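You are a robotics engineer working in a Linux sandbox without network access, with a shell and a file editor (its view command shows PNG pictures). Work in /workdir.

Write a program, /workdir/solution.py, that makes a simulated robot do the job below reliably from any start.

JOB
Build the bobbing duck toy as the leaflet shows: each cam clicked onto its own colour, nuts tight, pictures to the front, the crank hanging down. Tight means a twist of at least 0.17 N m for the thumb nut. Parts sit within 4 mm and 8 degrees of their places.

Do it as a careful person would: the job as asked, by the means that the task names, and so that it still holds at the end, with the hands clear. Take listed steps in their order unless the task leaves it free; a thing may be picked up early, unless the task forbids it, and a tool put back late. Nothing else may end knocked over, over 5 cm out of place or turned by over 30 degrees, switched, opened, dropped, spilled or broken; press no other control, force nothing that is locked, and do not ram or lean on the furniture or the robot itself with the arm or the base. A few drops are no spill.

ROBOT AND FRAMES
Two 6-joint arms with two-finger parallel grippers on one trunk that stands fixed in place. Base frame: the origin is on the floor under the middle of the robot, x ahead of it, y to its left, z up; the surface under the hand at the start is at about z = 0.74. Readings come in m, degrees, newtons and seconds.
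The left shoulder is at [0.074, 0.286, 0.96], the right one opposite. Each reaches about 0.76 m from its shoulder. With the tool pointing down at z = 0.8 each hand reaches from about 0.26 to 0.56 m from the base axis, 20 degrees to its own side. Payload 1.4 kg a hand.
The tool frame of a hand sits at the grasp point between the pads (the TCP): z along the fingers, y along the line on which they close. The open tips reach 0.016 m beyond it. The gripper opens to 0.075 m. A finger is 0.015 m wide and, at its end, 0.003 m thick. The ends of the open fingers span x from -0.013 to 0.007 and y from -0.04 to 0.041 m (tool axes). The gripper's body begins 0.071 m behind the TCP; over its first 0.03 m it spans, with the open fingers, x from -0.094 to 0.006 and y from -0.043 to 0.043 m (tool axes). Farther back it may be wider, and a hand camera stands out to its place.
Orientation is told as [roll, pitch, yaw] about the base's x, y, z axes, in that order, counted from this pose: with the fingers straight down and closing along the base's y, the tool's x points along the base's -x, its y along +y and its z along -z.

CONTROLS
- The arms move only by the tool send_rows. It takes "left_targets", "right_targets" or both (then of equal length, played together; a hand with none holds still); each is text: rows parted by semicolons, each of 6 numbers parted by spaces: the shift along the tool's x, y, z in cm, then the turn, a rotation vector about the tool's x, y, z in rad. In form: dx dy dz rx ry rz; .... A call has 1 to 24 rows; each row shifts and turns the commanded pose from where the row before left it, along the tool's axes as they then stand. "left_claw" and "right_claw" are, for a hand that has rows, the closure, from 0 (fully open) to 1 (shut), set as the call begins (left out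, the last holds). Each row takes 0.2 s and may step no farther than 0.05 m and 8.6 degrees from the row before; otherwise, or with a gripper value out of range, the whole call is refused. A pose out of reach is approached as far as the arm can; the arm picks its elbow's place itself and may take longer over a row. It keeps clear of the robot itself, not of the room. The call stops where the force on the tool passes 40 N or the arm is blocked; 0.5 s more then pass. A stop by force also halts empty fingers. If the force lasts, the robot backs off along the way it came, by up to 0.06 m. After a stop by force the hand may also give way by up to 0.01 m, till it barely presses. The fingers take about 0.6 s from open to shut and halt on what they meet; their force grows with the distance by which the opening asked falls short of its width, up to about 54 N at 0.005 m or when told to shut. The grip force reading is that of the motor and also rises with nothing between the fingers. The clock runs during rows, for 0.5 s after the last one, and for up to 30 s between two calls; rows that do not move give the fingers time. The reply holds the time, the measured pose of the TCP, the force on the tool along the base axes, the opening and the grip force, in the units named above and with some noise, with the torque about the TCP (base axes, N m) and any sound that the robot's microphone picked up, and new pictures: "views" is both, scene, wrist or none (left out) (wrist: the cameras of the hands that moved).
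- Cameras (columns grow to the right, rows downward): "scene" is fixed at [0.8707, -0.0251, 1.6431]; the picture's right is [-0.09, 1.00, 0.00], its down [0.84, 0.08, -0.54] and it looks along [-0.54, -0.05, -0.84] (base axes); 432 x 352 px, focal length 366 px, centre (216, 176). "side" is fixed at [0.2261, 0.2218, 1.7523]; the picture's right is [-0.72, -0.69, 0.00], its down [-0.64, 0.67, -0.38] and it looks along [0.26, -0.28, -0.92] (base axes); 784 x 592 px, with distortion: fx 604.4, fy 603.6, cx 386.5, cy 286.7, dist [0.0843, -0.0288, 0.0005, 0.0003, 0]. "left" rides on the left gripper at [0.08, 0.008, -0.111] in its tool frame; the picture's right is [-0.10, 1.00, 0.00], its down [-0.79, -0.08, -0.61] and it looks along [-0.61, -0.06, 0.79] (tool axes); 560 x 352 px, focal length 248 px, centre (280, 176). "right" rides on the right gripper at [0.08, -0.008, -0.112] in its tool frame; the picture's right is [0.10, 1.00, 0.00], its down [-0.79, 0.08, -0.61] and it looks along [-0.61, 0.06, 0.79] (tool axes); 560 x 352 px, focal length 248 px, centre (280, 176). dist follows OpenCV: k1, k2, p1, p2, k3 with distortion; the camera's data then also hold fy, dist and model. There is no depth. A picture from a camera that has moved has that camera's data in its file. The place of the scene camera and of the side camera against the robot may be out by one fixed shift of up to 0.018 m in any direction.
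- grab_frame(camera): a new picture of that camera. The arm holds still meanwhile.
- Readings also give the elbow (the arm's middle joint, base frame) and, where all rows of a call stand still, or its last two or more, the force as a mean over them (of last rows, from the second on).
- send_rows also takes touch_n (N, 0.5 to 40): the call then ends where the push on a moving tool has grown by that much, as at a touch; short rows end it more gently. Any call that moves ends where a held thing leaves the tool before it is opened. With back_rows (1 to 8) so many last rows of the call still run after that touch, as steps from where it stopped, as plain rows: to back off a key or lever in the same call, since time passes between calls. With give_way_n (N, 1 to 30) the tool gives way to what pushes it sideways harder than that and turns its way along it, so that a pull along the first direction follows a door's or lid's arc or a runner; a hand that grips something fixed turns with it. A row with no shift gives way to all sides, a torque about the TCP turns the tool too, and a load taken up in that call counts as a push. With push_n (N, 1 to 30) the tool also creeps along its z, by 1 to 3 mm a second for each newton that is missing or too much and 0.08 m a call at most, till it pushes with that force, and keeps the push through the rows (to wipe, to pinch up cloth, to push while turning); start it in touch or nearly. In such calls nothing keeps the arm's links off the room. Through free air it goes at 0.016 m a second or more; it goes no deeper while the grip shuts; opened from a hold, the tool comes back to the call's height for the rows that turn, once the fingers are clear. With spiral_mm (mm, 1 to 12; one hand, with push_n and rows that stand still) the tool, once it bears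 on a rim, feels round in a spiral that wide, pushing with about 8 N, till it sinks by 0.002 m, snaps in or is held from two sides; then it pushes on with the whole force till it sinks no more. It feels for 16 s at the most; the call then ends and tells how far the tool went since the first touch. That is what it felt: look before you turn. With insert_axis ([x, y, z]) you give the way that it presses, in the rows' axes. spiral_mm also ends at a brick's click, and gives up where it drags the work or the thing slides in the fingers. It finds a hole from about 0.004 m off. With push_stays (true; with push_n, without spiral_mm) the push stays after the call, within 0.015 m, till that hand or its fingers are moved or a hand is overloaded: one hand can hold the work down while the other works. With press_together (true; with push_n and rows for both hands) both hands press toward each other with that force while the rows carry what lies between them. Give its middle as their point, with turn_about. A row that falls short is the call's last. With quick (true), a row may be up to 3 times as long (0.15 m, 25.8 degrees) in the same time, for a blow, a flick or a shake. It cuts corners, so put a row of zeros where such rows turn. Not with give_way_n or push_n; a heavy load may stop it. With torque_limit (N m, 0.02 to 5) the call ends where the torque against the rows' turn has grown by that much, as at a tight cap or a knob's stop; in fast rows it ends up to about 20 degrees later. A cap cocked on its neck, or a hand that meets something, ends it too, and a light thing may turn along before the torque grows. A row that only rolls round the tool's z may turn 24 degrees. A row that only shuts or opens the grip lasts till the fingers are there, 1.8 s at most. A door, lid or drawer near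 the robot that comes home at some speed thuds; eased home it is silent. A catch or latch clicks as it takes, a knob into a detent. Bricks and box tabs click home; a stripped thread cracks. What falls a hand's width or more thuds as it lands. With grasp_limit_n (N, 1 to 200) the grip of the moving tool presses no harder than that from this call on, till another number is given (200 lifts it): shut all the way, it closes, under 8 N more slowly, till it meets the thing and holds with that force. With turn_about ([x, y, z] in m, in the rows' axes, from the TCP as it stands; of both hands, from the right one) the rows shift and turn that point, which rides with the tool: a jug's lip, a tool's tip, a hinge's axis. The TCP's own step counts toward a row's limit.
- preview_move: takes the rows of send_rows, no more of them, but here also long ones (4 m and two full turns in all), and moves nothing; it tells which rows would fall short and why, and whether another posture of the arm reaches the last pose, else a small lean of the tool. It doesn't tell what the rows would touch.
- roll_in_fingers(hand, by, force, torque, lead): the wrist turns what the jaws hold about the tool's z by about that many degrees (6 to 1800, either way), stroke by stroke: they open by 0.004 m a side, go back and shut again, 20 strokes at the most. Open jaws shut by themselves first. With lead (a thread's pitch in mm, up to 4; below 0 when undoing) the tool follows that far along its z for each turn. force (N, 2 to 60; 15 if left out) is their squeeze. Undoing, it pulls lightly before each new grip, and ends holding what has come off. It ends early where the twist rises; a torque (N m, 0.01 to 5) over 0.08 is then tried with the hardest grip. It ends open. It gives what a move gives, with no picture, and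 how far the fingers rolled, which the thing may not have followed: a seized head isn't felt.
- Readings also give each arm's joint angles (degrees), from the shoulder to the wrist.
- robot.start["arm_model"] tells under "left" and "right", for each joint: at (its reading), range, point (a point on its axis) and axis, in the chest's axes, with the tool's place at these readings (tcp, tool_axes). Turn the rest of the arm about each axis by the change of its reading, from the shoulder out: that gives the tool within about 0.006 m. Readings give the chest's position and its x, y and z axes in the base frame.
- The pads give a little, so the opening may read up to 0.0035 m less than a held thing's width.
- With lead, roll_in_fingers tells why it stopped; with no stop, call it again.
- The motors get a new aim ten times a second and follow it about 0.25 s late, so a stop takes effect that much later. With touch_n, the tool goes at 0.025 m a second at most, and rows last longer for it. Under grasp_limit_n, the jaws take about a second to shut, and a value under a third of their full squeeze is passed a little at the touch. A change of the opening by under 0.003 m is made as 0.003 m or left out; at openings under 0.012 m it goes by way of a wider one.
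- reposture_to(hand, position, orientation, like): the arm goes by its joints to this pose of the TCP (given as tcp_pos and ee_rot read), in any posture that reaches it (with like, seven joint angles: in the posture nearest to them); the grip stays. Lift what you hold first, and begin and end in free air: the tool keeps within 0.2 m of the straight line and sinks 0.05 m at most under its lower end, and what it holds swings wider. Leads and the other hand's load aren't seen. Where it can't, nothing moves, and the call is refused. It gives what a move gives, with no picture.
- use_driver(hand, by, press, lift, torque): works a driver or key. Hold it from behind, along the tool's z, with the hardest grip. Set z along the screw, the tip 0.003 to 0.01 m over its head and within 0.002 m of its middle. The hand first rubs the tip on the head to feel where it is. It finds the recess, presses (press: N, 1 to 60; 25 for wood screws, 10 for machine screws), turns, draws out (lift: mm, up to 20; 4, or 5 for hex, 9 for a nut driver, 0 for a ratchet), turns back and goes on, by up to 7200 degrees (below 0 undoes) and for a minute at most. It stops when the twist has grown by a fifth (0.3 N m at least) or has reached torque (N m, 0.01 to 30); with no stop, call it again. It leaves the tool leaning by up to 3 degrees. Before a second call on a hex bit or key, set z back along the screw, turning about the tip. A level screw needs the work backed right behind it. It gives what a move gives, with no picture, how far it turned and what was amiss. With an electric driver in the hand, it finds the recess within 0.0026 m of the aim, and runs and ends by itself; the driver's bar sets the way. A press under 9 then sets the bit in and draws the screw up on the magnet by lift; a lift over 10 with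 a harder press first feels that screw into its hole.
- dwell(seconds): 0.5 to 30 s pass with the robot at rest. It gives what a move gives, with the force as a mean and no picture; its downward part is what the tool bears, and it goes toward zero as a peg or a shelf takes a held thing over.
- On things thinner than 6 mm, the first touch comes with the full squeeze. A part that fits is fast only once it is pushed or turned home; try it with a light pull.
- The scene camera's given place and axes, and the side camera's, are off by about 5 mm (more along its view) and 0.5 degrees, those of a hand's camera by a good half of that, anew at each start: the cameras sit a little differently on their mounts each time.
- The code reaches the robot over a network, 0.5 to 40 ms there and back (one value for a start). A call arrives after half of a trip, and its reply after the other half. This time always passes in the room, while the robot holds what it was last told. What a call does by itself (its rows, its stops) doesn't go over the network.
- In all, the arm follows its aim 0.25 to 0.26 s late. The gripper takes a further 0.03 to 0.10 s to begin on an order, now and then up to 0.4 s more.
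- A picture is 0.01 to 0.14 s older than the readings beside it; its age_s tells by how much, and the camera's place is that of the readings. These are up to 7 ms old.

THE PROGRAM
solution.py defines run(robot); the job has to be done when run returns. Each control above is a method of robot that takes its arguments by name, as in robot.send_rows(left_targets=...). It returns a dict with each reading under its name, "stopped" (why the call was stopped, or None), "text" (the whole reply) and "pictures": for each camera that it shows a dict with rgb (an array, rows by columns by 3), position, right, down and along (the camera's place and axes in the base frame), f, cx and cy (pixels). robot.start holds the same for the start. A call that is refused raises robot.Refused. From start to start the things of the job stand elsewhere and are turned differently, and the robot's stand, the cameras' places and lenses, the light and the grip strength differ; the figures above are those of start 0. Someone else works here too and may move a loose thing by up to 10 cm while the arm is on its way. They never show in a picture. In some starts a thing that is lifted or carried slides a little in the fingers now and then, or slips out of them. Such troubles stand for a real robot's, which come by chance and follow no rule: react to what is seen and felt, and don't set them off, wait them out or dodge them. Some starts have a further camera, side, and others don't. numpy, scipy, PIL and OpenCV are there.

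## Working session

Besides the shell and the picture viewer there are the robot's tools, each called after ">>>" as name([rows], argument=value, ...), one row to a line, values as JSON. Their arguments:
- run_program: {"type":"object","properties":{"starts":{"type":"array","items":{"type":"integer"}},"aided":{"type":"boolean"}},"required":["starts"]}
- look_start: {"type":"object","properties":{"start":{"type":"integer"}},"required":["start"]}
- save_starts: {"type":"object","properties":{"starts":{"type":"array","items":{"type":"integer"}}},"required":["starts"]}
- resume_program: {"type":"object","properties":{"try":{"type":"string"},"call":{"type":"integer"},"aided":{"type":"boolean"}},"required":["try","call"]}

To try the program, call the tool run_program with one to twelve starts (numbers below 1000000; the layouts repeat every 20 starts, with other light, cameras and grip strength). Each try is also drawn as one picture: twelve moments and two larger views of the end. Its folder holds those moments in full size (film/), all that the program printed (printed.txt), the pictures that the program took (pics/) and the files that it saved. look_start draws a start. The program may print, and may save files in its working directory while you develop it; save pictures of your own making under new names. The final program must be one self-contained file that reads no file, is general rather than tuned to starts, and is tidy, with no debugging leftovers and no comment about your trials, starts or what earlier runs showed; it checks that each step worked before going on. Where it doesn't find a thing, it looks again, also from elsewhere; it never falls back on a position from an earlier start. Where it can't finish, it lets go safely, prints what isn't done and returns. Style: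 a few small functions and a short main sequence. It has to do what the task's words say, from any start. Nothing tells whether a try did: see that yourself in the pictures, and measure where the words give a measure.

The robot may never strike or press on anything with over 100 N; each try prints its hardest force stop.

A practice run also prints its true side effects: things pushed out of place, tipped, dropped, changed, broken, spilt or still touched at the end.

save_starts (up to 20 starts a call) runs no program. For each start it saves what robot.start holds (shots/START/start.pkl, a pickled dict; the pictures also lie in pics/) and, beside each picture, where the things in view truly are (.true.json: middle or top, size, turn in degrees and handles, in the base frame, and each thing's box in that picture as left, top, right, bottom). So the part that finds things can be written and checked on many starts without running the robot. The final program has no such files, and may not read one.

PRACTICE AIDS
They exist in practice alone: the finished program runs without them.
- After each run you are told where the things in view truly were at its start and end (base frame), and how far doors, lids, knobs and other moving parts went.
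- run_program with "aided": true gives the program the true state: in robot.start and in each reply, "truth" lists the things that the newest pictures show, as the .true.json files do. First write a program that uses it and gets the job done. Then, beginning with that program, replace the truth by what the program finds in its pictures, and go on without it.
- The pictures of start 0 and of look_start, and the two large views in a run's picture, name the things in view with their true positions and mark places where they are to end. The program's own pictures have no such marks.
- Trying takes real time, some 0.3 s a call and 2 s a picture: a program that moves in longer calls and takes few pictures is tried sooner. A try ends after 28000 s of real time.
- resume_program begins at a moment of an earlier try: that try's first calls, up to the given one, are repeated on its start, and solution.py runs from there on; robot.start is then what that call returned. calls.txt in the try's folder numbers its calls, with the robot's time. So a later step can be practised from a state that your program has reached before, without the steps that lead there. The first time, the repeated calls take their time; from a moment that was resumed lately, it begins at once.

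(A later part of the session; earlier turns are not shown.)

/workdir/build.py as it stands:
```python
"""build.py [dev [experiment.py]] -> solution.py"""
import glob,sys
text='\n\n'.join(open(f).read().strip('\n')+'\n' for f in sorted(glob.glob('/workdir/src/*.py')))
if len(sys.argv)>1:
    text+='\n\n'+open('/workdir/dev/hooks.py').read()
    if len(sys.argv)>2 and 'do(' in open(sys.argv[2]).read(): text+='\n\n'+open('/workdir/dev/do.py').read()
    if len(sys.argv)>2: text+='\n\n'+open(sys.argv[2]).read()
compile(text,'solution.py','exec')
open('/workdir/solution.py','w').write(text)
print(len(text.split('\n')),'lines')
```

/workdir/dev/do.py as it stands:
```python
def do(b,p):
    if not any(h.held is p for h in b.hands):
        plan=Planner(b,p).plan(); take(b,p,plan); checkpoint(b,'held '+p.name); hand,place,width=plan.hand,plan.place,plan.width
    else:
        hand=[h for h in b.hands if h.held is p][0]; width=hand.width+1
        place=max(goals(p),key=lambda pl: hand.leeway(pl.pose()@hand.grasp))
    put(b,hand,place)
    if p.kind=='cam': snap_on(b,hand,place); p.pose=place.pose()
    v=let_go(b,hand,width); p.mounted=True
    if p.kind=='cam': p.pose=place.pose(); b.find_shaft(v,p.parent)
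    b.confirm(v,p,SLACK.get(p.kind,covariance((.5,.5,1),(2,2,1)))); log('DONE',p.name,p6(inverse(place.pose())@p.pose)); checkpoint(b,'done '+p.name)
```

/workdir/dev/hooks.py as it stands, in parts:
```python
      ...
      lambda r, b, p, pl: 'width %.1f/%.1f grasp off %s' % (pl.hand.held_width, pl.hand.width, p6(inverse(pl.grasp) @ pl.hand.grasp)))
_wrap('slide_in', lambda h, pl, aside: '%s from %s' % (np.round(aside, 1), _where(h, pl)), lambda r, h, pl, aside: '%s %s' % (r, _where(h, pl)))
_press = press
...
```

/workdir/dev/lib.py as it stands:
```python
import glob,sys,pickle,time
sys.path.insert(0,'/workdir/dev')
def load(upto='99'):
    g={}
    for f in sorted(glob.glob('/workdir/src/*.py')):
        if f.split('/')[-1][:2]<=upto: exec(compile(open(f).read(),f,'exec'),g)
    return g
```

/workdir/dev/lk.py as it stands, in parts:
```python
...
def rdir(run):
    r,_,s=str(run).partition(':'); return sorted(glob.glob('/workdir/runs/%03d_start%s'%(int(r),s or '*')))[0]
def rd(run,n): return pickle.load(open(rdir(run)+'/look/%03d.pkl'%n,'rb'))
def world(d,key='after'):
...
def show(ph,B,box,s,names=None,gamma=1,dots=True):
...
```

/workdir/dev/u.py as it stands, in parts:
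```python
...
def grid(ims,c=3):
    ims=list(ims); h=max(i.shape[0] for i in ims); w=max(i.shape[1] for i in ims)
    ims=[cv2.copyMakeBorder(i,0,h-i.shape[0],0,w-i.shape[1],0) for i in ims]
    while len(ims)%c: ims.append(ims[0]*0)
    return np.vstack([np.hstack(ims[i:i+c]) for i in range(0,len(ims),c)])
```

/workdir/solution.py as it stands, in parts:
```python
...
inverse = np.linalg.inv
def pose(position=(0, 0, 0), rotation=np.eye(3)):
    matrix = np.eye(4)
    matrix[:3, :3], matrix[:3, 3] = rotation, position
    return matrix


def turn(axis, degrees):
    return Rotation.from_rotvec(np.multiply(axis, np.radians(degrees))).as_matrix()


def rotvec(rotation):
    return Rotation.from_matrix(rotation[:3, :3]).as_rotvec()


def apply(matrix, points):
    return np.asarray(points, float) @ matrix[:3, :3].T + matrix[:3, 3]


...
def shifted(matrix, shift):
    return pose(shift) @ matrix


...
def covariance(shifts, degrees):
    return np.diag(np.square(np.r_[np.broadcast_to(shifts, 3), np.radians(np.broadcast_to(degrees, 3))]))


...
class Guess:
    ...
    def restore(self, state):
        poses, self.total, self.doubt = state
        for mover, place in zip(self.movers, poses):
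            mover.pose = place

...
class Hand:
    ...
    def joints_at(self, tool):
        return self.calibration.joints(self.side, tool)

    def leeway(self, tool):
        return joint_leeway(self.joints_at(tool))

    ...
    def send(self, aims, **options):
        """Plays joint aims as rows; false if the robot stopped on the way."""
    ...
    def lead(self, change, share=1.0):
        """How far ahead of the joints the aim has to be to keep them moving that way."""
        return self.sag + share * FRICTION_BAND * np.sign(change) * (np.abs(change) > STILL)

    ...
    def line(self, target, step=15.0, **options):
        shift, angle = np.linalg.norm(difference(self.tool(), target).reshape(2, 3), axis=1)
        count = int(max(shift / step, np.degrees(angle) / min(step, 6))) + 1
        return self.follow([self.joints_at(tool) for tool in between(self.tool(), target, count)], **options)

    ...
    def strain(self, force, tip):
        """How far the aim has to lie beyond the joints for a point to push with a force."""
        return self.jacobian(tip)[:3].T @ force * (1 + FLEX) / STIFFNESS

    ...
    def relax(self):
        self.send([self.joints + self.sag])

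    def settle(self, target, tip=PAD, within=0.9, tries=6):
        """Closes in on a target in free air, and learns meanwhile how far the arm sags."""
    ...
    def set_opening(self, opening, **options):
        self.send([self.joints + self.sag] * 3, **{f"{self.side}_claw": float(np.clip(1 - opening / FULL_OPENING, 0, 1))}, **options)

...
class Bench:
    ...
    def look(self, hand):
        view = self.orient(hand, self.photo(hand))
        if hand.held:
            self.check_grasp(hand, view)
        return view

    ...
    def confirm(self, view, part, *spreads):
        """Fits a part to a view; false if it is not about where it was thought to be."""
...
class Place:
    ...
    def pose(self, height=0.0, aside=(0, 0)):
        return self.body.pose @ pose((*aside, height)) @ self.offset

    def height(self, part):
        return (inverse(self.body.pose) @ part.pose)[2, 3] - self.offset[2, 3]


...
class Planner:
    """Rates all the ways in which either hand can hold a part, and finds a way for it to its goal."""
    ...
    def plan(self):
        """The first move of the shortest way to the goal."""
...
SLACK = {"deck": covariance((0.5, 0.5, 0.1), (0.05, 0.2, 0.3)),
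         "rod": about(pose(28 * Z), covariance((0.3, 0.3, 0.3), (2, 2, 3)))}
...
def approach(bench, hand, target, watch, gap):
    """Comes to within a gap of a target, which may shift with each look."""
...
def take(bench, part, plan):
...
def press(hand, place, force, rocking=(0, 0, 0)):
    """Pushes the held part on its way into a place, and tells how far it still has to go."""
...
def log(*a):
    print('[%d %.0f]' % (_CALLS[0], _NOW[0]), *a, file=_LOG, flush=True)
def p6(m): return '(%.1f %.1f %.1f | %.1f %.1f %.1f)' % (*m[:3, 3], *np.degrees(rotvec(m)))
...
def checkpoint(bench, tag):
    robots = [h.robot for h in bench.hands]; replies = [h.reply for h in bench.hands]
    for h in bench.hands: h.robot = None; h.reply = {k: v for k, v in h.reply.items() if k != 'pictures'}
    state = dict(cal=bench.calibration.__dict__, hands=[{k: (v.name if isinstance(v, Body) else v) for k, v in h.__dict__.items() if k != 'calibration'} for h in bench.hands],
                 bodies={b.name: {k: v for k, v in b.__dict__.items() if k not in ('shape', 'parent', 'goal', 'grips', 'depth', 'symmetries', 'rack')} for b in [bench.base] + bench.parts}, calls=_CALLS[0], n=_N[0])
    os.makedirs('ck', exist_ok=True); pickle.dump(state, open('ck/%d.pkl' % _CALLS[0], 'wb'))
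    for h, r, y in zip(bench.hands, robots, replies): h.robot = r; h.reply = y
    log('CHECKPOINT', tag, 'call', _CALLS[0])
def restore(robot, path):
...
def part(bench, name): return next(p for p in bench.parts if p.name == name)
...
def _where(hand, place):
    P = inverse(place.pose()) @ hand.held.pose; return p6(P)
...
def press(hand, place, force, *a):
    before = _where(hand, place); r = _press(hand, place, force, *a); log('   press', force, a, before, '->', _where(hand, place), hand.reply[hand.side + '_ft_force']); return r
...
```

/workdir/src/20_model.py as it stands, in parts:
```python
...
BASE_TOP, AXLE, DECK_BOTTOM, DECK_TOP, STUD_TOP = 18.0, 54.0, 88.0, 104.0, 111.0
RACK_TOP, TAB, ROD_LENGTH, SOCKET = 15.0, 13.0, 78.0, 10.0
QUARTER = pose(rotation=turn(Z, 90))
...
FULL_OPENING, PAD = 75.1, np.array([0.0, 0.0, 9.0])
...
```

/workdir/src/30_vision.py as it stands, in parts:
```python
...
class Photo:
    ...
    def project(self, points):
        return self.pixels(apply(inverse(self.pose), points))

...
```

```bash
cd /workdir && grep -v "LOOK\|  fit\|search\|CHECKPOINT held" runs/032_start0/log.txt | cut -c1-150 | sed 's/slide_in/si/' | head -120
```

```text
[278 0] take red cam's rod right w10 lean 20 leeway 9
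[290 469] take -> width 9.0/9.0 grasp off (-0.5 0.0 -1.8 | 0.0 0.1 0.0)
[295 478] si [0. 0.] from (0.6 0.6 28.7 | -0.0 0.1 0.0)
[299 484]    press 4 ((0, 0, 0),) (0.5 1.3 -0.1 | 0.3 -0.2 -0.0) -> (0.2 1.3 -1.9 | 0.2 -0.1 0.0) [-2.3, -0.6, 1.6]
[299 484] si -> True (0.2 1.3 -1.9 | 0.2 -0.1 0.0)
[303 489] DONE red cam's rod (1.0 2.0 -1.0 | 0.5 -2.0 1.4)
[303 489] CHECKPOINT done red cam's rod call 303
[303 489] take green cam's rod right w10 lean 10 leeway 9
[316 509] take -> width 9.0/9.0 grasp off (-0.6 0.0 -2.5 | 0.0 -0.0 0.0)
[323 520] si [0. 0.] from (-0.3 -0.2 37.1 | -0.1 -0.1 0.1)
[325 523]    press 2 () (1.0 -1.9 32.6 | -0.3 -0.3 -0.1) -> (0.9 -1.7 32.6 | -0.3 -0.3 -0.1) [2.6, 2.4, 7.4]
[325 523] si -> False (0.9 -1.7 32.6 | -0.3 -0.3 -0.1)
[331 528] si [0. 0.] from (-0.5 -0.1 35.5 | 0.2 0.1 -0.0)
[333 531]    press 2 () (1.6 -2.0 33.6 | -0.3 -0.3 0.2) -> (1.6 -2.0 33.0 | -0.7 -0.5 0.1) [-2.7, -1.3, 4.5]
[333 531] si -> False (1.6 -2.0 33.0 | -0.7 -0.5 0.1)
[341 538] si [0. 0.] from (0.6 -0.6 36.5 | -0.1 -0.1 0.1)
[343 540]    press 2 () (1.0 -1.1 32.4 | -0.2 -0.2 0.0) -> (1.0 -1.1 32.2 | -0.2 -0.2 0.0) [2.4, 2.5, 5.3]
[343 540] si -> False (1.0 -1.1 32.2 | -0.2 -0.2 0.0)
[347 544] si [0.  0.8] from (0.4 0.2 37.6 | 0.2 0.1 0.0)
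[349 546]    press 2 () (1.8 -1.5 33.7 | -0.2 -0.3 -0.0) -> (1.8 -1.3 32.9 | -0.3 -0.3 -0.1) [1.8, 1.4, 6.6]
[349 546] si -> False (1.8 -1.3 32.9 | -0.3 -0.3 -0.1)
[354 551] si [-0.  -0.8] from (0.0 0.3 36.2 | 0.1 -0.0 0.0)
[359 558]    press 4 ((0, 0, 0),) (-1.1 0.6 -0.3 | 0.0 -0.1 0.1) -> (-1.1 0.7 -0.9 | 0.0 -0.1 0.1) [0.8, 1.3, 4.3]
[359 558] si -> True (-1.1 0.7 -0.9 | 0.0 -0.1 0.1)
[363 563] DONE green cam's rod (-0.9 0.6 -0.4 | -0.2 0.1 0.1)
[363 563] CHECKPOINT done green cam's rod call 363
[363 563] take blue cam's rod right w10 lean 20 leeway 8
[373 579] take -> width 9.0/9.0 grasp off (0.2 0.0 -0.8 | 0.0 0.2 0.0)
[381 592] si [0. 0.] from (-0.1 0.0 38.8 | 0.0 0.0 0.1)
[386 599]    press 4 ((0, 0, 0),) (0.4 -0.4 -2.2 | 0.2 0.1 -0.2) -> (0.6 -0.1 -2.2 | 0.2 0.0 -0.2) [-2.2, -1.0, 3.2]
[386 599] si -> True (0.6 -0.1 -2.2 | 0.2 0.0 -0.2)
[390 604] DONE blue cam's rod (0.4 0.5 -1.6 | -1.2 -0.6 0.5)
[390 604] CHECKPOINT done blue cam's rod call 390
[390 604] take red cam's duck right w17 lean 10 leeway 27
[400 618] take -> width 16.2/16.2 grasp off (0.7 0.0 0.7 | 0.0 0.4 0.0)
[408 631] si [0. 0.] from (-0.0 0.4 13.5 | 0.1 -0.2 0.1)
[410 634]    press 2 () (3.3 2.3 11.6 | 0.7 -1.0 -0.1) -> (5.8 3.4 11.8 | 1.2 -1.9 -0.2) [1.4, 1.3, 5.0]
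[410 634] si -> False (5.8 3.4 11.8 | 1.2 -1.9 -0.2)
[415 638] si [0. 0.] from (-0.1 0.4 11.4 | 0.1 0.2 -0.0)
[418 642]    press 8 ((0, 0, 0),) (1.3 0.6 -1.8 | 0.1 -0.2 -0.1) -> (0.6 0.1 -2.0 | 0.0 -0.1 -0.1) [-1.8, -1.8, 8.3]
[418 642] si -> True (0.6 0.1 -2.0 | 0.0 -0.1 -0.1)
[422 647] DONE red cam's duck (1.2 -0.2 -2.3 | 0.2 1.2 -1.3)
[422 647] CHECKPOINT done red cam's duck call 422
[422 647] take green cam's duck right w17 lean 0 leeway 26
[432 667] take -> width 16.2/16.2 grasp off (0.0 0.0 1.8 | 0.0 -0.1 0.0)
[439 678] si [0. 0.] from (0.1 -0.4 11.5 | -0.1 -0.0 0.0)
[442 682]    press 8 ((0, 0, 0),) (0.9 -0.9 -3.0 | -0.3 -0.2 -0.2) -> (1.1 -2.8 -3.8 | -0.7 -0.1 -0.2) [0.3, -0.2, 9.8]
[442 682] si -> True (1.1 -2.8 -3.8 | -0.7 -0.1 -0.2)
[446 687] DONE green cam's duck (0.6 -1.0 -2.4 | -2.6 -0.0 -0.0)
[446 687] CHECKPOINT done green cam's duck call 446
[446 687] take blue cam's duck right w17 lean 0 leeway 24
[456 704] take -> width 16.2/16.2 grasp off (-0.1 0.0 0.6 | 0.0 0.3 0.0)
[462 714] si [0. 0.] from (-0.4 0.4 11.8 | 0.3 0.1 -0.1)
[464 717]    press 2 () (0.5 -0.1 9.7 | -0.5 -0.4 -0.1) -> (1.5 -0.4 9.7 | -0.9 -0.8 -0.1) [3.7, 2.2, 5.2]
[464 717] si -> False (1.5 -0.4 9.7 | -0.9 -0.8 -0.1)
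[468 720] si [0. 0.] from (-0.4 -0.3 12.3 | 0.2 0.1 -0.1)
[471 724]    press 8 ((0, 0, 0),) (-0.1 -0.4 -3.0 | -0.1 -0.1 -0.1) -> (0.2 -2.5 -3.4 | -0.6 -0.2 -0.1) [3.7, 1.7, 9.1]
[471 724] si -> True (0.2 -2.5 -3.4 | -0.6 -0.2 -0.1)
[475 730] DONE blue cam's duck (-0.2 -0.8 -1.7 | -3.1 1.4 -0.1)
[475 730] CHECKPOINT done blue cam's duck call 475
[475 730] take right bulrush right w4 lean 30 leeway 13
[486 746] take -> width 2.9/2.9 grasp off (-0.9 0.0 -1.3 | 0.0 -0.1 0.0)
[493 757] si [0. 0.] from (0.6 0.0 6.8 | -0.1 0.1 -0.3)
[495 760]    press 8 ((0, 0, 0),) (0.7 0.4 -0.6 | -0.1 0.0 -0.3) -> (0.6 0.0 -5.9 | -0.2 -0.0 0.0) [0.6, 1.2, 2.9]
[495 760] si -> True (0.6 0.0 -5.9 | -0.2 -0.0 0.0)
[499 764] DONE right bulrush (0.4 -0.6 -6.6 | 0.7 5.3 -0.5)
[499 764] CHECKPOINT done right bulrush call 499
[499 764] take left bulrush left w4 lean 0 leeway 28
[512 787] take -> width 2.9/2.9 grasp off (-0.5 0.0 0.5 | 0.0 0.1 0.0)
[517 795] si [0. 0.] from (1.4 -0.5 7.5 | 0.1 -0.0 -0.1)
[519 798]    press 8 ((0, 0, 0),) (0.2 -0.2 0.2 | 0.0 0.0 0.1) -> (-0.9 -0.7 -6.8 | -0.1 0.1 0.0) [0.9, -1.1, 3.3]
[519 798] si -> True (-0.9 -0.7 -6.8 | -0.1 0.1 0.0)
[523 803] DONE left bulrush (0.2 -0.4 -7.1 | -0.9 5.6 -0.0)
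[523 803] CHECKPOINT done left bulrush call 523
[523 803] Traceback (most recent call last):
  File "solution.py", line 1773, in run
    try: (globals().get('experiment') or _main)(_Robot(robot))
         ~~~~~~~~~~~~~~~~~~~~~~~~~~~~~~~~~~~~~~^^^^^^^^^^^^^^^
  File "solution.py", line 1817, in experiment
    if p.kind!='nut' and not p.mounted: do(b,p)
                                        ~~^^^^^
  File "solution.py", line 1803, in do
    plan=Planner(b,p).plan(); take(b,p,plan); checkpoint(b,'held '+p.name); hand,place,width=plan.hand,plan.place,plan.width
  File "solution.py", line 1530, in plan
    raise Trouble(f"no way was found to carry the {self.part.name}")
<run_path>.Trouble: no way was found to carry the card frog

[523 803] END real 1029 cpu 22
```

View /workdir/runs/032_start0/film.png

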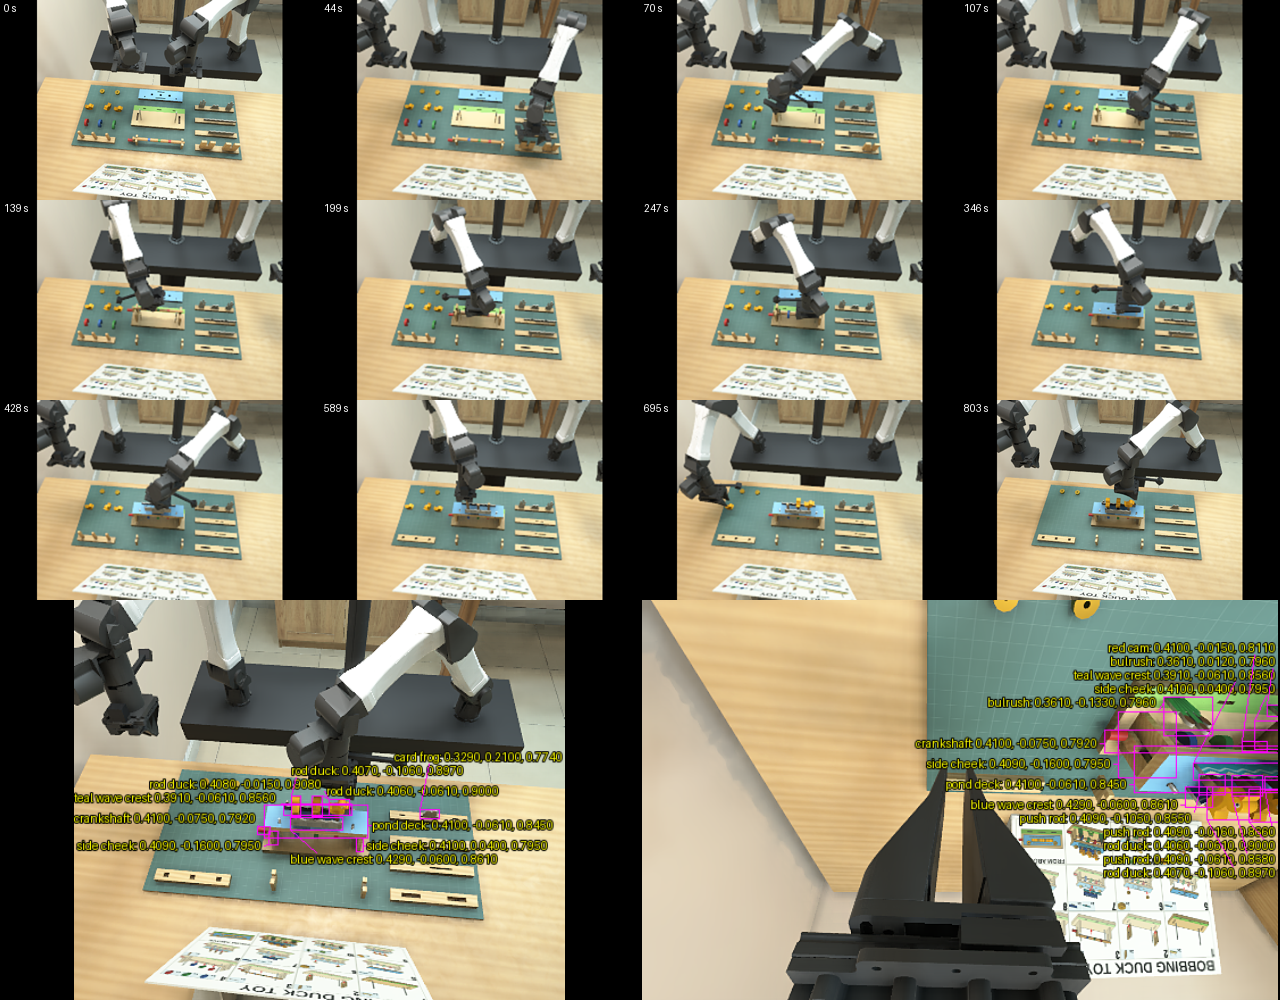

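```bash
cd /workdir && grep "LOOK\|DONE\|fit.*duck" runs/032_start0/log.txt | awk '$0~/\[4[0-7]/' | cut -c1-120 | tail -32; cd dev; cat > t11.py <<'EOF'
from lk import *
import glob
ns=sorted(int(f[-7:-4]) for f in glob.glob(rdir(32)+'/look/*.pkl'))
ims=[]
for n in ns:
    d=rd(32,n)
    if d['call'] in (422,446,475,523) or 425<d['call']<431:
        ims.append(cv2.resize(d['rgb'][...,::-1],None,fx=.8,fy=.8,interpolation=cv2.INTER_AREA))
cv2.imwrite('/workdir/tmp/a.png',grid(ims[:6],2))
EOF
python3 t11.py
```

```text
[405 628] LOOK 78 r (-0.6 0.6 0.2 | -0.2 -0.1 0.1) 0.99/523 0.97/157 0.96/76  
[405 628]    fit red cam's duck ok 0.71/68 (-0.0 0.4 0.1 | 0.3 -0.0 0.0) s1
[412 635] LOOK 79 r (-0.2 -0.3 -0.0 | -0.1 0.0 -0.0) 1.00/498 0.97/152 0.98/64  
[412 635]    fit red cam's duck ok 0.67/68 (0.0 0.4 0.1 | 0.2 -0.0 0.1) s1
[422 647] LOOK 80 r (0.4 -0.0 0.6 | 0.1 -0.1 -0.1) 0.99/468 0.99/173 0.97/69  
[422 647]    fit red cam's duck ok 0.87/82 (-0.1 -0.4 -1.3 | 0.2 1.5 -1.2) s2
[422 647] DONE red cam's duck (1.2 -0.2 -2.3 | 0.2 1.2 -1.3)
[426 659] LOOK 81 r (2.0 0.1 2.6 | 1.3 -0.9 -0.1) 0.99/922 1.00/138 1.00/26  
[426 659]    fit green cam's duck ok 0.75/66 (-0.2 0.5 0.0 | -0.1 -0.0 -0.2) s0
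[429 662] LOOK 82 r (0.4 -0.8 0.1 | 0.0 -0.0 -0.1) 0.98/864 0.88/155 1.00/37  
[429 662]    fit green cam's duck ok 0.75/92 (0.0 -0.2 0.0 | -0.1 -0.0 -0.1) s0
[435 674] LOOK 83 r (-1.8 1.0 -2.2 | -0.9 0.0 0.1) 0.97/641 0.98/476 0.98/258  
[435 674]    fit green cam's duck ok 0.75/60 (0.5 -0.1 0.4 | 0.0 -1.0 0.2) s2
[437 676] LOOK 84 r (-0.4 0.2 -0.2 | -0.1 0.1 0.1) 0.97/575 0.99/447 0.99/285  
[437 676]    fit green cam's duck ok 0.77/60 (0.6 -0.1 0.4 | 0.1 -1.0 0.1) s2
[446 687] LOOK 85 r (0.3 -0.5 0.4 | 0.0 -0.0 -0.1) 0.97/641 0.98/481 0.99/229  
[446 687]    fit green cam's duck ok 0.87/72 (0.1 -0.0 0.9 | -0.0 -2.3 0.1) s1
[446 687] DONE green cam's duck (0.6 -1.0 -2.4 | -2.6 -0.0 -0.0)
[450 696] LOOK 86 r (3.1 2.1 1.8 | 0.8 -0.9 0.1) 1.00/668 1.00/120 0.00/0  
[450 696]    fit blue cam's duck ok 0.82/67 (-0.2 0.5 0.0 | -0.1 -0.0 0.6) s1
[453 700] LOOK 87 r (0.1 -0.6 0.2 | 0.1 -0.0 -0.1) 1.00/722 0.96/69 0.00/0  
[453 700]    fit blue cam's duck ok 0.81/93 (-0.1 -0.2 0.0 | -0.1 -0.0 -0.0) s1
[458 710] LOOK 88 r (-0.3 -2.1 -1.4 | -1.0 -0.1 0.2) 0.97/673 0.98/366 0.97/273  
[458 710]    fit blue cam's duck ok 0.90/63 (0.5 -0.0 0.5 | 0.1 -0.7 0.2) s2
[460 712] LOOK 89 r (-0.1 -0.1 0.2 | -0.1 -0.0 0.0) 0.97/652 0.99/384 0.96/281  
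[460 712]    fit blue cam's duck ok 0.91/63 (0.6 -0.1 0.4 | 0.1 -0.8 0.2) s2
[466 718] LOOK 90 r (0.4 -0.6 -0.4 | -0.1 0.0 -0.1) 0.98/638 0.97/393 0.98/283  
[466 718]    fit blue cam's duck ok 0.91/61 (0.6 -0.1 0.4 | 0.1 -0.8 0.2) s2
[475 730] LOOK 91 r (0.3 0.3 0.2 | 0.1 -0.1 -0.0) 0.96/766 0.99/426 0.99/256  
[475 730]    fit blue cam's duck ok 0.90/73 (0.2 0.5 1.1 | -1.4 -3.0 0.0) s2
[475 730] DONE blue cam's duck (-0.2 -0.8 -1.7 | -3.1 1.4 -0.1)
[478 737] LOOK 92 r (-1.1 -3.3 -4.8 | -1.1 -0.1 0.3) 0.96/402 0.97/424 0.00/0  
```

View /workdir/tmp/a.png

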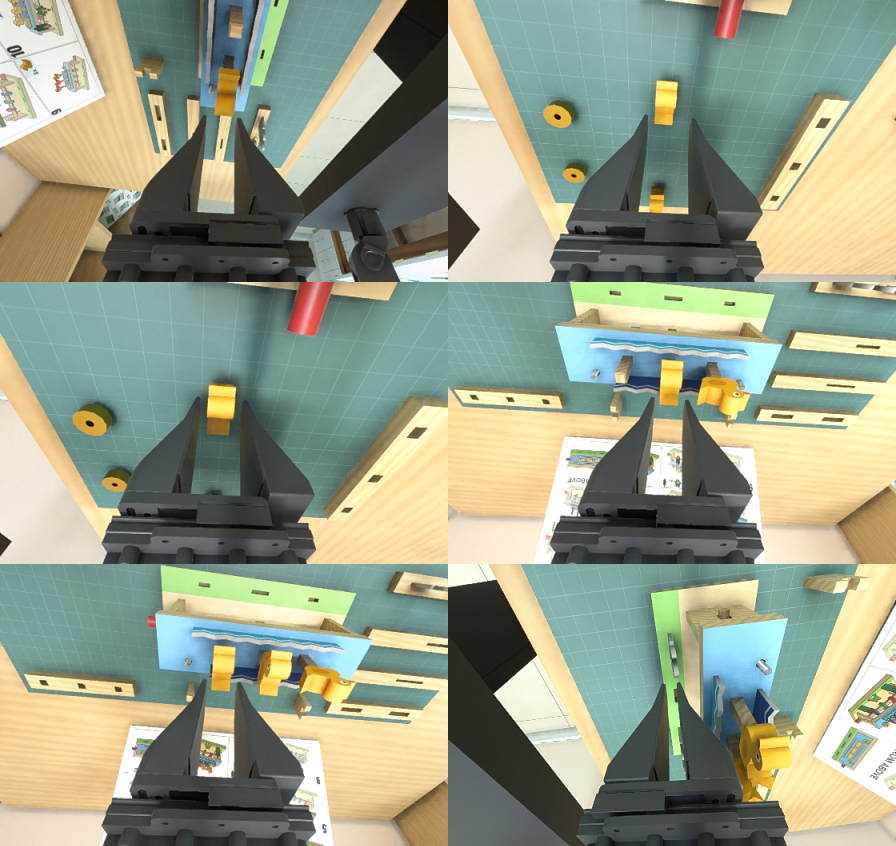

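```bash
cd /workdir && sed -i 's/RACK_TOP, TAB, ROD_LENGTH, SOCKET = 15.0, 13.0, 78.0, 10.0/RACK_TOP, TAB, ROD_LENGTH, SOCKET = 15.0, 13.0, 78.0, 12.5/' src/20_model.py
cat > exp/e15.py <<'EOF'
def yaws(hand, axis):
    """reachable yaw interval about the axis"""
    tool=hand.tool()
    def ok(a): return hand.leeway(axis@pose(rotation=turn(Z,a))@inverse(axis)@tool)>0
    lo=next(a for a in range(0,-300,-5) if not ok(a-5)); hi=next(a for a in range(0,300,5) if not ok(a+5))
    return lo,hi
def twist(hand, axis, degrees, force, sink=0, **options):
    tool=hand.tool(); n=int(abs(degrees)/7)+1
    path=[hand.joints_at(axis@pose((0,0,-sink*k/n),turn(Z,degrees*k/n))@inverse(axis)@tool) for k in range(1,n+1)]
    now=hand.joints; aims=[]; prev=now
    for j in path:
        hand.joints=j; s=hand.strain(-force*Z,PAD); hand.joints=now
        aims.append(j+hand.lead(j-prev)+s); prev=j
    return hand.send(aims,**options)
def experiment(robot):
    b=restore(robot,'/workdir/runs/031_start0/ck/206.pkl'); L,R=b.hands
    p=part(b,'right nut'); plan=Planner(b,p).plan(); take(b,p,plan); h=plan.hand; place=plan.place
    def state(t): log(t,_where(h,place),'F',h.reply['right_ft_force'],'T',h.reply['right_wrist_torque'],'strain',np.degrees(h.aim-h.sag-h.joints),'w %.1f'%h.width)
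    approach(b,h,lambda: place.pose(place.depth+6)@h.grasp,lambda v: b.confirm(v,part(b,'pond deck'),SLACK['deck']),1)
    lo,hi=yaws(h,place.pose()); log('yaws',lo,hi); hi=hi//30*30
    place.offset=place.offset@pose(rotation=turn(Z,hi)); twist(h,place.pose(),hi,0); b.look(h)
    h.settle(place.pose(place.depth+3)@h.grasp); checkpoint(b,'over'); state('over')
    h.line(place.pose(0)@h.grasp,1); state('down')
    press(h,place,4); state('pressed'); b.look(h)
    for stroke in range(9):
        lo,hi=yaws(h,place.pose()); log('yaws',lo,hi); done=0
        while done>lo+5:
            d=max(-70,lo-done); ok=twist(h,place.pose(),d,5); done+=d; state('twist %d'%done)
            if not ok or abs(np.degrees(h.aim-h.sag-h.joints)[5])>1.7: state('TIGHT?'); h.relax(); h.set_opening(35); b.look(h); return
        h.relax(); state('relaxed')
        if stroke==0:
            z=place.height(p); h.line(shifted(h.tool(),6*Z),2); state('pulled')
            if place.height(p)>z+4: h.line(shifted(h.tool(),-8*Z),2); state('back')
            h.relax()
        h.held=None; h.set_opening(35)
        lo,hi=yaws(h,place.pose()); twist(h,place.pose(),hi//30*30,0); v=b.look(h)
        p.pose=place.pose(place.height(p))@pose(rotation=turn(Z,np.degrees(rotvec(inverse(place.pose())@p.pose)[2]))); b.confirm(v,p,covariance((.7,.7,2),(1,1,10))); log('nut seen',p6(inverse(place.pose())@p.pose))
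        tool=h.tool(); c=apply(p.pose,(0,0,10))-apply(tool,PAD); h.settle(shifted(tool,c),tries=2)
        h.set_opening(0); h.held=p; h.first_grasp=h.grasp=inverse(p.pose)@h.tool(); state('regripped')
EOF
python3 build.py dev exp/e15.py && python3 -c "import runpy; runpy.run_path('solution.py')"
```

```text
1840 lines
```

>>> resume_program(try="031_start0", call=206)

```text
start 0: the program ran to its end; ended at 591 s after 128 calls; force stops 0; side effects: toy nut is still touched; picture: runs/033_start0/film.png
truly, at the start (base frame, m): side cheek middle [0.534, 0.26, 0.792], turned -90.0 degrees; side cheek middle [0.534, 0.16, 0.792], turned -90.0 degrees; crankshaft middle [0.529, -0.061, 0.778], turned -90.0 degrees; pond deck middle [0.274, -0.06, 0.757], turned -90.0 degrees; push rod middle [0.534, -0.27, 0.789], turned -90.0 degrees; rod duck middle [0.374, -0.259, 0.765], turned -90.0 degrees; push rod middle [0.534, -0.33, 0.789], turned -90.0 degrees; rod duck middle [0.368, -0.314, 0.765], turned 160.0 degrees; push rod middle [0.534, -0.39, 0.789], turned -90.0 degrees; rod duck middle [0.374, -0.403, 0.765], turned -90.0 degrees; teal wave crest middle [0.399, 0.23, 0.767], turned -90.0 degrees; blue wave crest middle [0.464, 0.23, 0.772], turned -90.0 degrees; bulrush middle [0.329, 0.275, 0.793], turned -90.0 degrees; bulrush middle [0.329, 0.145, 0.793], turned -90.0 degrees; card frog middle [0.329, 0.21, 0.774], turned -90.0 degrees; red cam middle [0.459, -0.395, 0.765], turned -90.0 degrees
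truly, at the end (base frame, m): side cheek middle [0.411, 0.04, 0.795], turned -180.0 degrees; side cheek middle [0.412, -0.161, 0.795], turned -179.0 degrees; crankshaft middle [0.412, -0.076, 0.792], turned -90.0 degrees; pond deck middle [0.411, -0.061, 0.845], turned -89.0 degrees; push rod middle [0.534, -0.27, 0.789], turned -90.0 degrees; rod duck middle [0.374, -0.259, 0.765], turned -90.0 degrees; push rod middle [0.534, -0.33, 0.789], turned -90.0 degrees; rod duck middle [0.368, -0.314, 0.765], turned 160.0 degrees; push rod middle [0.534, -0.39, 0.789], turned -90.0 degrees; rod duck middle [0.374, -0.403, 0.765], turned -90.0 degrees; teal wave crest middle [0.399, 0.23, 0.767], turned -90.0 degrees; blue wave crest middle [0.464, 0.23, 0.772], turned -90.0 degrees; bulrush middle [0.329, 0.275, 0.793], turned -90.0 degrees; bulrush middle [0.329, 0.145, 0.793], turned -90.0 degrees; card frog middle [0.329, 0.21, 0.774], turned -90.0 degrees; red cam middle [0.411, -0.015, 0.811], turned 90.0 degrees
```

```bash
cd /workdir && grep -v "LOOK\|  fit\|search\|CHECKPOINT held" runs/033_start0/log.txt | cut -c1-190 | sed 's/  */ /g' | head -90
```

```text
[206 0] take right nut right w25 lean 0 leeway 27
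[216 366] take -> width 23.2/23.2 grasp off (-0.4 -0.0 1.0 | -0.0 0.2 -0.0)
[222 380] yaws -230 5
[230 386] CHECKPOINT over call 230
[230 386] over (-1.3 -0.1 13.8 | -0.0 0.7 0.0) F [1.5, 1.5, 6.1] T [0.02, 0.12, -0.03] strain [ 0. 1.01 0.33 -0.16 0.01 0.03] w 23.2
[231 390] down (-1.4 0.8 13.5 | 0.3 1.0 -0.0) F [0.9, 1.1, 10.5] T [0.01, 0.17, 0.0] strain [-0.03 2.07 1.27 -1.63 0.32 0.07] w 23.2
[232 391] press 4 () (-1.4 0.8 13.5 | 0.3 1.0 -0.0) -> (-1.8 0.6 13.5 | 0.5 1.4 -0.0) [0.3, 0.8, 10.1]
[232 391] pressed (-1.8 0.6 13.5 | 0.5 1.4 -0.0) F [0.3, 0.8, 10.1] T [0.07, 0.14, 0.04] strain [-0.11 2. 1.32 -0.54 1.24 0.08] w 23.2
[233 392] yaws -230 5
[234 395] twist -70 (1.9 1.7 14.1 | 2.1 0.6 -69.5) F [-2.9, -1.5, 5.9] T [0.05, 0.05, 0.01] strain [-0.43 2.07 0.28 -1.33 1.03 -0.47] w 23.2
[235 398] twist -140 (3.5 -2.2 13.6 | 2.4 -1.1 -139.2) F [-2.3, -1.3, 5.3] T [0.08, -0.03, 0.07] strain [-0.35 1.05 0.54 -1.45 -0.5 -0.46] w 23.2
[236 400] twist -210 (-1.3 -3.0 13.1 | -0.9 2.8 151.1) F [4.4, 1.5, 7.8] T [-0.03, 0.03, 0.09] strain [-0.05 0.93 0.92 0.23 -1.51 -0.86] w 23.2
[237 402] twist -230 (-2.5 -2.4 12.9 | -0.2 3.0 131.1) F [2.7, 0.6, 7.5] T [-0.05, 0.01, 0.06] strain [ 0.38 0.93 1.05 0.62 -1.68 -0.32] w 23.2
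[238 402] relaxed (-2.7 -3.0 13.2 | 0.0 3.3 131.2) F [2.5, 0.6, 2.8] T [-0.03, 0.06, -0.02] strain [ 0. 0.12 -0.19 0.23 -0.19 -0.09] w 23.2
[239 404] pulled (0.2 -3.7 13.5 | -0.7 3.1 131.2) F [1.1, 0.8, -1.6] T [-0.03, -0.01, -0.03] strain [-0. -0.89 -1.26 0.79 -0. -0. ] w 23.2
[244 414] nut seen (0.2 -0.2 5.8 | 0.6 -1.1 133.7)
[247 417] regripped (0.2 -0.2 5.8 | 0.6 -1.1 133.7) F [2.4, 2.1, 2.9] T [0.09, 0.03, 0.02] strain [ 0. 0.01 -0.04 -0. 0. -0. ] w 23.5
[247 417] yaws -210 25
[248 420] twist -70 (1.9 -0.0 5.0 | -0.4 -1.5 64.1) F [1.0, 2.2, 7.9] T [-0.03, 0.03, 0.05] strain [-0.32 1.95 0.27 -1.61 0.87 -0.55] w 23.5
[249 423] twist -140 (2.2 -1.7 3.7 | -0.8 -1.0 -5.8) F [-2.3, -1.4, 4.9] T [0.07, 0.04, 0.06] strain [-0.37 1.05 0.44 -1.12 -0.56 -0.34] w 23.5
[250 425] twist -210 (0.5 -3.5 2.7 | -0.9 -0.4 -75.1) F [2.7, -0.4, 7.7] T [-0.09, -0.06, 0.04] strain [ 0.07 0.82 1.14 0.33 -1.39 -0.69] w 23.5
[251 426] relaxed (0.4 -3.7 2.9 | -1.1 -0.5 -75.1) F [-1.6, -0.7, 2.6] T [-0.09, -0.18, -0.01] strain [ 0.07 -0.02 0.04 -0.04 -0.21 -0.1 ] w 23.5
[255 435] nut seen (0.4 -1.1 3.9 | 0.8 0.8 -74.4)
[258 438] regripped (0.4 -1.1 3.9 | 0.8 0.8 -74.4) F [1.9, 1.2, 1.3] T [-0.01, 0.05, 0.0] strain [ 0. 0.03 -0. 0.14 0. -0.16] w 23.5
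[258 438] yaws -215 25
[259 441] twist -70 (1.5 -0.3 2.9 | 2.3 0.2 -144.0) F [-5.0, -2.1, 4.6] T [0.06, -0.12, 0.08] strain [-0.35 1.88 0.32 -1.71 1.02 -0.57] w 23.5
[260 444] twist -140 (2.3 -0.3 2.0 | -2.6 0.7 146.5) F [2.1, 1.2, 5.5] T [0.04, -0.19, 0.11] strain [-0.25 0.6 1.23 -1.94 -0.53 -0.8 ] w 23.2
[261 447] twist -210 (1.6 -2.7 1.0 | -1.2 1.4 77.4) F [2.9, 0.5, 5.9] T [-0.01, -0.15, 0.07] strain [ 0.17 0.81 1.13 0.39 -1.54 -1.07] w 23.2
[262 447] relaxed (1.4 -2.7 1.1 | -1.2 1.6 77.4) F [0.5, -0.2, 1.4] T [-0.03, -0.19, -0.02] strain [ 0.06 0.04 -0.06 0.12 -0.14 -0.06] w 23.2
[266 457] nut seen (0.5 -1.2 3.1 | 1.0 -0.4 77.0)
[269 460] regripped (0.5 -1.2 3.1 | 1.0 -0.4 77.0) F [3.1, 2.1, 1.9] T [0.05, 0.1, 0.02] strain [ 0. -0.01 -0.05 -0.08 0. -0.02] w 23.2
[269 460] yaws -215 25
[270 463] twist -70 (-0.2 -1.5 2.5 | 0.8 -1.1 7.5) F [-0.5, -0.6, 5.4] T [0.08, 0.02, 0.03] strain [-0.51 2. 0.28 -1.46 1.13 -0.43] w 23.2
[271 466] twist -140 (-0.1 0.3 1.1 | 0.4 -1.6 -61.8) F [-0.2, 1.6, 3.5] T [0.06, -0.14, 0.07] strain [-0.39 0.57 1.19 -1.84 -0.45 -0.91] w 23.2
[272 468] twist -210 (0.2 -0.8 0.1 | -0.5 -1.1 -131.0) F [2.5, -0.6, 5.5] T [-0.04, -0.29, 0.09] strain [-0.08 0.87 1.07 0.57 -1.09 -0.67] w 23.2
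[273 469] relaxed (0.1 -0.9 0.6 | -0.8 -1.3 -131.0) F [0.0, -0.3, 1.8] T [-0.05, -0.07, -0.06] strain [ 0.08 0.1 -0.08 0.06 -0.23 -0.05] w 23.2
[277 478] nut seen (0.5 -0.8 2.6 | 0.1 0.9 -132.9)
[280 481] regripped (0.5 -0.8 2.6 | 0.1 0.9 -132.9) F [1.1, 1.4, 0.3] T [0.02, 0.0, 0.05] strain [ 0. 0. -0.04 0.01 0. 0.06] w 23.2
[280 481] yaws -215 25
[281 484] twist -70 (1.3 -0.7 1.7 | -1.3 -1.1 157.3) F [-7.3, -2.6, 2.6] T [-0.13, -0.28, 0.1] strain [-0.37 2. 0.17 -1.57 1.11 -0.37] w 23.2
[282 487] twist -140 (0.8 -0.5 1.1 | -1.5 -0.7 88.0) F [4.5, 1.4, 5.7] T [0.08, -0.03, 0.07] strain [-0.36 0.41 1.62 -2.25 -0.43 -0.87] w 23.2
[283 490] twist -210 (0.1 -1.0 -0.0 | -1.0 0.3 18.9) F [4.5, 1.1, 3.6] T [-0.19, -0.3, 0.09] strain [ 0.15 0.85 1.04 0.54 -1.32 -0.99] w 23.2
[284 490] relaxed (-0.1 -1.2 0.2 | -1.1 0.4 18.9) F [1.3, 0.4, -0.1] T [0.07, -0.19, -0.01] strain [ 0. 0.02 0.01 0.01 -0.05 -0.03] w 23.2
[288 500] nut seen (0.4 -1.0 1.8 | 0.9 0.1 19.3)
[290 502] regripped (0.4 -1.0 1.8 | 0.9 0.1 19.3) F [-2.6, -2.3, -0.2] T [-0.03, -0.03, 0.01] strain [ 0. -0.09 0.04 -0.22 0. -0.07] w 23.2
[290 502] yaws -220 20
[291 505] twist -70 (1.8 -0.3 0.8 | 1.4 -1.0 -50.3) F [-4.5, -2.2, 4.0] T [0.05, 0.04, 0.08] strain [-0.39 1.87 0.28 -1.86 1.33 -0.6 ] w 23.2
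[292 508] twist -140 (2.2 -0.3 -0.2 | 1.1 -1.8 -119.5) F [2.8, 1.7, 5.5] T [0.14, -0.17, 0.07] strain [-0.26 0.71 1.02 -1.99 -0.44 -1.07] w 23.2
[293 510] twist -210 (1.4 -2.4 -1.3 | 0.4 1.8 171.4) F [4.4, 0.5, 4.8] T [-0.1, -0.09, 0.12] strain [ 0.06 1. 0.85 0.51 -1.22 -0.91] w 23.2
[294 511] twist -220 (1.4 -1.2 -1.3 | 0.7 1.4 162.0) F [3.9, -0.2, 4.1] T [-0.04, 0.0, 0.06] strain [ 0.47 0.84 1.28 0.52 -1.76 -1.02] w 23.2
[295 512] relaxed (1.5 -1.5 -1.2 | 0.8 1.5 161.9) F [-2.2, 0.3, 0.1] T [0.02, 0.0, -0.05] strain [ 0. 0.09 -0.13 0.08 -0.07 0.08] w 23.2
[299 522] nut seen (0.7 -0.8 0.8 | 0.8 -0.6 161.3)
[301 524] regripped (0.7 -0.8 0.8 | 0.8 -0.6 161.3) F [0.4, 0.9, -0.2] T [0.02, 0.02, 0.01] strain [-0.02 -0.03 0.01 -0.03 0.01 0.01] w 23.2
[301 524] yaws -240 0
[302 527] twist -70 (1.3 -2.3 0.6 | -0.3 -0.9 91.7) F [1.1, 1.4, 6.6] T [-0.07, -0.01, 0.13] strain [-0.43 2. 0.4 -1.48 1.35 -0.53] w 23.2
[303 530] twist -140 (1.3 -2.5 0.0 | -0.9 -1.4 22.2) F [2.7, 3.7, 4.3] T [0.0, -0.08, 0.06] strain [-0.45 0.5 1.3 -2.93 -0.03 -0.62] w 23.2
[304 533] twist -210 (-0.0 -2.0 -1.6 | -1.4 -0.9 -46.8) F [-0.2, 0.3, 2.8] T [0.13, -0.28, 0.12] strain [-0.3 0.63 1.14 -0.75 -1.42 -1.28] w 23.2
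[305 534] twist -240 (-0.3 -1.1 -1.8 | -1.5 -0.3 -75.8) F [1.8, -0.6, 3.4] T [-0.02, -0.34, 0.12] strain [ 0.35 0.85 1.25 0.41 -1.81 -1.31] w 23.2
[306 535] relaxed (0.1 -1.6 -1.5 | -1.6 -0.3 -75.4) F [-0.2, 0.6, -0.7] T [-0.02, -0.18, -0.03] strain [ 0. 0.02 0.01 -0.06 -0.12 -0.39] w 23.2
[310 544] nut seen (0.5 -0.9 0.7 | 0.4 0.6 -77.0)
[312 547] regripped (0.5 -0.9 0.7 | 0.4 0.6 -77.0) F [0.1, -0.3, 0.5] T [-0.06, 0.02, 0.01] strain [ 0. -0.01 0.02 0.1 0. 0.01] w 23.2
[312 547] yaws -215 25
[313 550] twist -70 (1.6 -0.5 -0.2 | 1.9 0.2 -146.6) F [-2.5, -1.9, 5.7] T [0.15, 0.15, 0.03] strain [-0.36 1.71 0.57 -2.29 1.16 -0.63] w 23.2
[314 552] twist -140 (1.5 -0.3 -1.5 | -1.9 0.6 144.3) F [-2.0, -2.3, 3.0] T [0.19, -0.1, 0.07] strain [-0.3 0.65 1.06 -2.04 -0.59 -1.11] w 23.2
[315 555] twist -210 (0.6 -1.8 -2.3 | -0.4 0.9 75.6) F [2.3, -0.1, 3.9] T [-0.01, -0.31, 0.06] strain [ 0.02 0.82 1.23 0.4 -1.53 -1.27] w 23.2
[316 556] relaxed (0.7 -2.3 -2.4 | -0.5 1.0 75.6) F [-3.6, -2.2, -0.3] T [0.09, -0.22, 0.02] strain [ 0. -0.05 0.01 -0.02 -0.15 -0.06] w 23.2
[320 565] nut seen (0.5 -1.0 -0.3 | 0.7 -0.2 75.5)
[322 568] regripped (0.5 -1.0 -0.3 | 0.7 -0.2 75.5) F [0.4, -0.2, 0.8] T [-0.05, 0.01, -0.02] strain [ 0. -0.04 -0.02 -0.12 0.02 0.15] w 23.2
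[322 568] yaws -220 20
[323 570] twist -70 (1.1 -0.9 -1.0 | 0.7 -1.0 6.0) F [-5.3, -4.0, 3.6] T [0.14, -0.02, 0.05] strain [-0.48 2.1 -0.03 -1.74 1.41 -0.48] w 23.2
[324 573] twist -140 (1.6 -0.1 -2.0 | 0.5 -1.5 -63.4) F [4.7, 0.5, 5.1] T [0.13, -0.08, 0.1] strain [-0.28 0.75 0.94 -2.2 -0.51 -0.9 ] w 23.2
[325 576] twist -210 (0.9 -2.0 -3.2 | -0.4 -1.3 -132.3) F [3.2, 0.7, 4.1] T [-0.15, -0.26, 0.09] strain [ 0.09 0.73 1.23 0.27 -1.52 -1.18] w 23.2
[326 577] twist -220 (1.2 -1.1 -3.4 | -0.4 -1.0 -141.8) F [2.0, 0.7, 4.5] T [-0.07, 0.02, 0.05] strain [ 0.4 0.84 1.27 0.5 -1.86 -0.87] w 23.2
[327 578] relaxed (1.1 -1.0 -3.1 | -0.5 -0.9 -141.8) F [-0.2, 0.2, 0.4] T [0.01, -0.13, -0.02] strain [ 0. 0.06 -0.02 0.02 0. 0.03] w 23.2
[331 588] nut seen (0.5 -0.8 -1.1 | -0.2 0.9 -141.4)
[334 591] regripped (0.5 -0.8 -1.1 | -0.2 0.9 -141.4) F [1.7, 0.4, 0.6] T [0.08, 0.05, -0.01] strain [-0.03 0.05 -0.01 0.06 -0.02 0.01] w 23.2
[334 591] END real 591 cpu 8
```

```bash
cd /workdir && grep "LOOK\|  fit" runs/033_start0/log.txt | cut -c1-120 | head -22; cd dev; cat > t11.py <<'EOF'
from lk import *
import glob
ns=sorted(int(f[-7:-4]) for f in glob.glob(rdir(33)+'/look/*.pkl'))
ims=[]
for n in ns:
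    d=rd(33,n); ph,B=world(d)
    c=ph.project(apply(B['right nut'].pose,(0,0,8))).astype(int); box=(c[0]-42,c[1]-42,c[0]+42,c[1]+42)
    ims.append(show(ph,B,box,2.6,['right nut'])); cv2.putText(ims[-1],str(d['call']),(4,14),0,.5,(255,255,255))
cv2.imwrite('/workdir/tmp/a.png',grid(ims,5))
EOF
python3 t11.py
```

```text
[210 358] LOOK 43 r (3.3 0.1 2.2 | 1.2 -0.9 0.0) 1.00/715 0.89/111 1.00/80 base(-0.6 0.0 -0.0 | 0.0 -0.0 -0.0) 
[210 358]    fit right nut ok 0.93/65 (0.0 -0.3 -0.0 | 0.0 0.0 -0.1) s0
[213 362] LOOK 44 r (0.3 -0.6 0.3 | 0.1 -0.1 -0.0) 0.97/696 0.90/86 1.00/34  
[213 362]    fit right nut ok 0.92/73 (0.0 -0.0 -0.0 | 0.0 -0.0 -0.2) s0
[219 377] LOOK 45 r (-3.5 -0.1 -0.5 | -1.2 -0.0 -0.1) 0.97/919 0.98/207 0.85/163 base(1.1 0.1 0.0 | -0.0 0.0 -0.1) 
[219 377]    fit right nut ok 0.89/51 (-0.1 0.2 -0.2 | -0.3 -0.3 0.0) s1
[219 377]    fit pond deck ok 0.96/345 (0.2 -0.5 0.1 | 0.0 0.1 0.2) s2
[222 380] LOOK 46 r (-0.2 -0.1 0.2 | -0.1 -0.1 0.0) 0.97/921 0.96/196 0.97/169  
[222 380]    fit right nut ok 0.91/50 (-0.1 0.2 -0.2 | -0.3 -0.3 0.0) s1
[222 380]    fit pond deck ok 0.94/346 (0.1 -0.0 0.0 | 0.0 0.0 -0.1) s1
[224 382] LOOK 47 r (0.0 0.1 -0.4 | -0.0 -0.0 0.0) 0.97/917 0.95/206 0.96/169  
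[224 382]    fit right nut ok 0.89/52 (-0.0 0.2 -0.2 | -0.3 -0.3 0.0) s1
[233 392] LOOK 48 r (-0.3 1.1 0.6 | -0.0 -0.1 0.2) 0.97/916 0.97/204 0.96/167  
[233 392]    fit right nut ok 0.84/52 (-0.0 0.2 -0.2 | -0.3 -0.3 -0.0) s1
[244 414] LOOK 49 r (0.1 -0.7 -0.5 | -0.1 0.1 -0.2) 0.96/838 0.96/167 0.99/112  
[244 414]    fit right nut ok 0.91/74 (-0.3 0.1 -7.3 | -0.8 -0.5 2.5) s4
[255 435] LOOK 50 r (0.4 0.1 -0.1 | 0.0 -0.1 -0.0) 0.97/836 0.97/184 0.98/141  
[255 435]    fit right nut ok 0.92/72 (-0.9 0.7 1.0 | -0.8 -0.7 0.6) s2
[266 457] LOOK 51 r (-0.1 -0.3 -0.2 | -0.0 0.0 -0.0) 0.97/862 0.97/189 0.89/136  
[266 457]    fit right nut ok 0.88/69 (-1.0 0.7 2.0 | -0.7 -0.7 -0.6) s2
[277 478] LOOK 52 r (-0.3 0.1 0.0 | -0.0 0.0 0.0) 0.97/874 0.97/206 0.93/135  
[277 478]    fit right nut ok 0.87/72 (-0.8 0.5 2.0 | -0.5 -0.6 -1.6) s2
```

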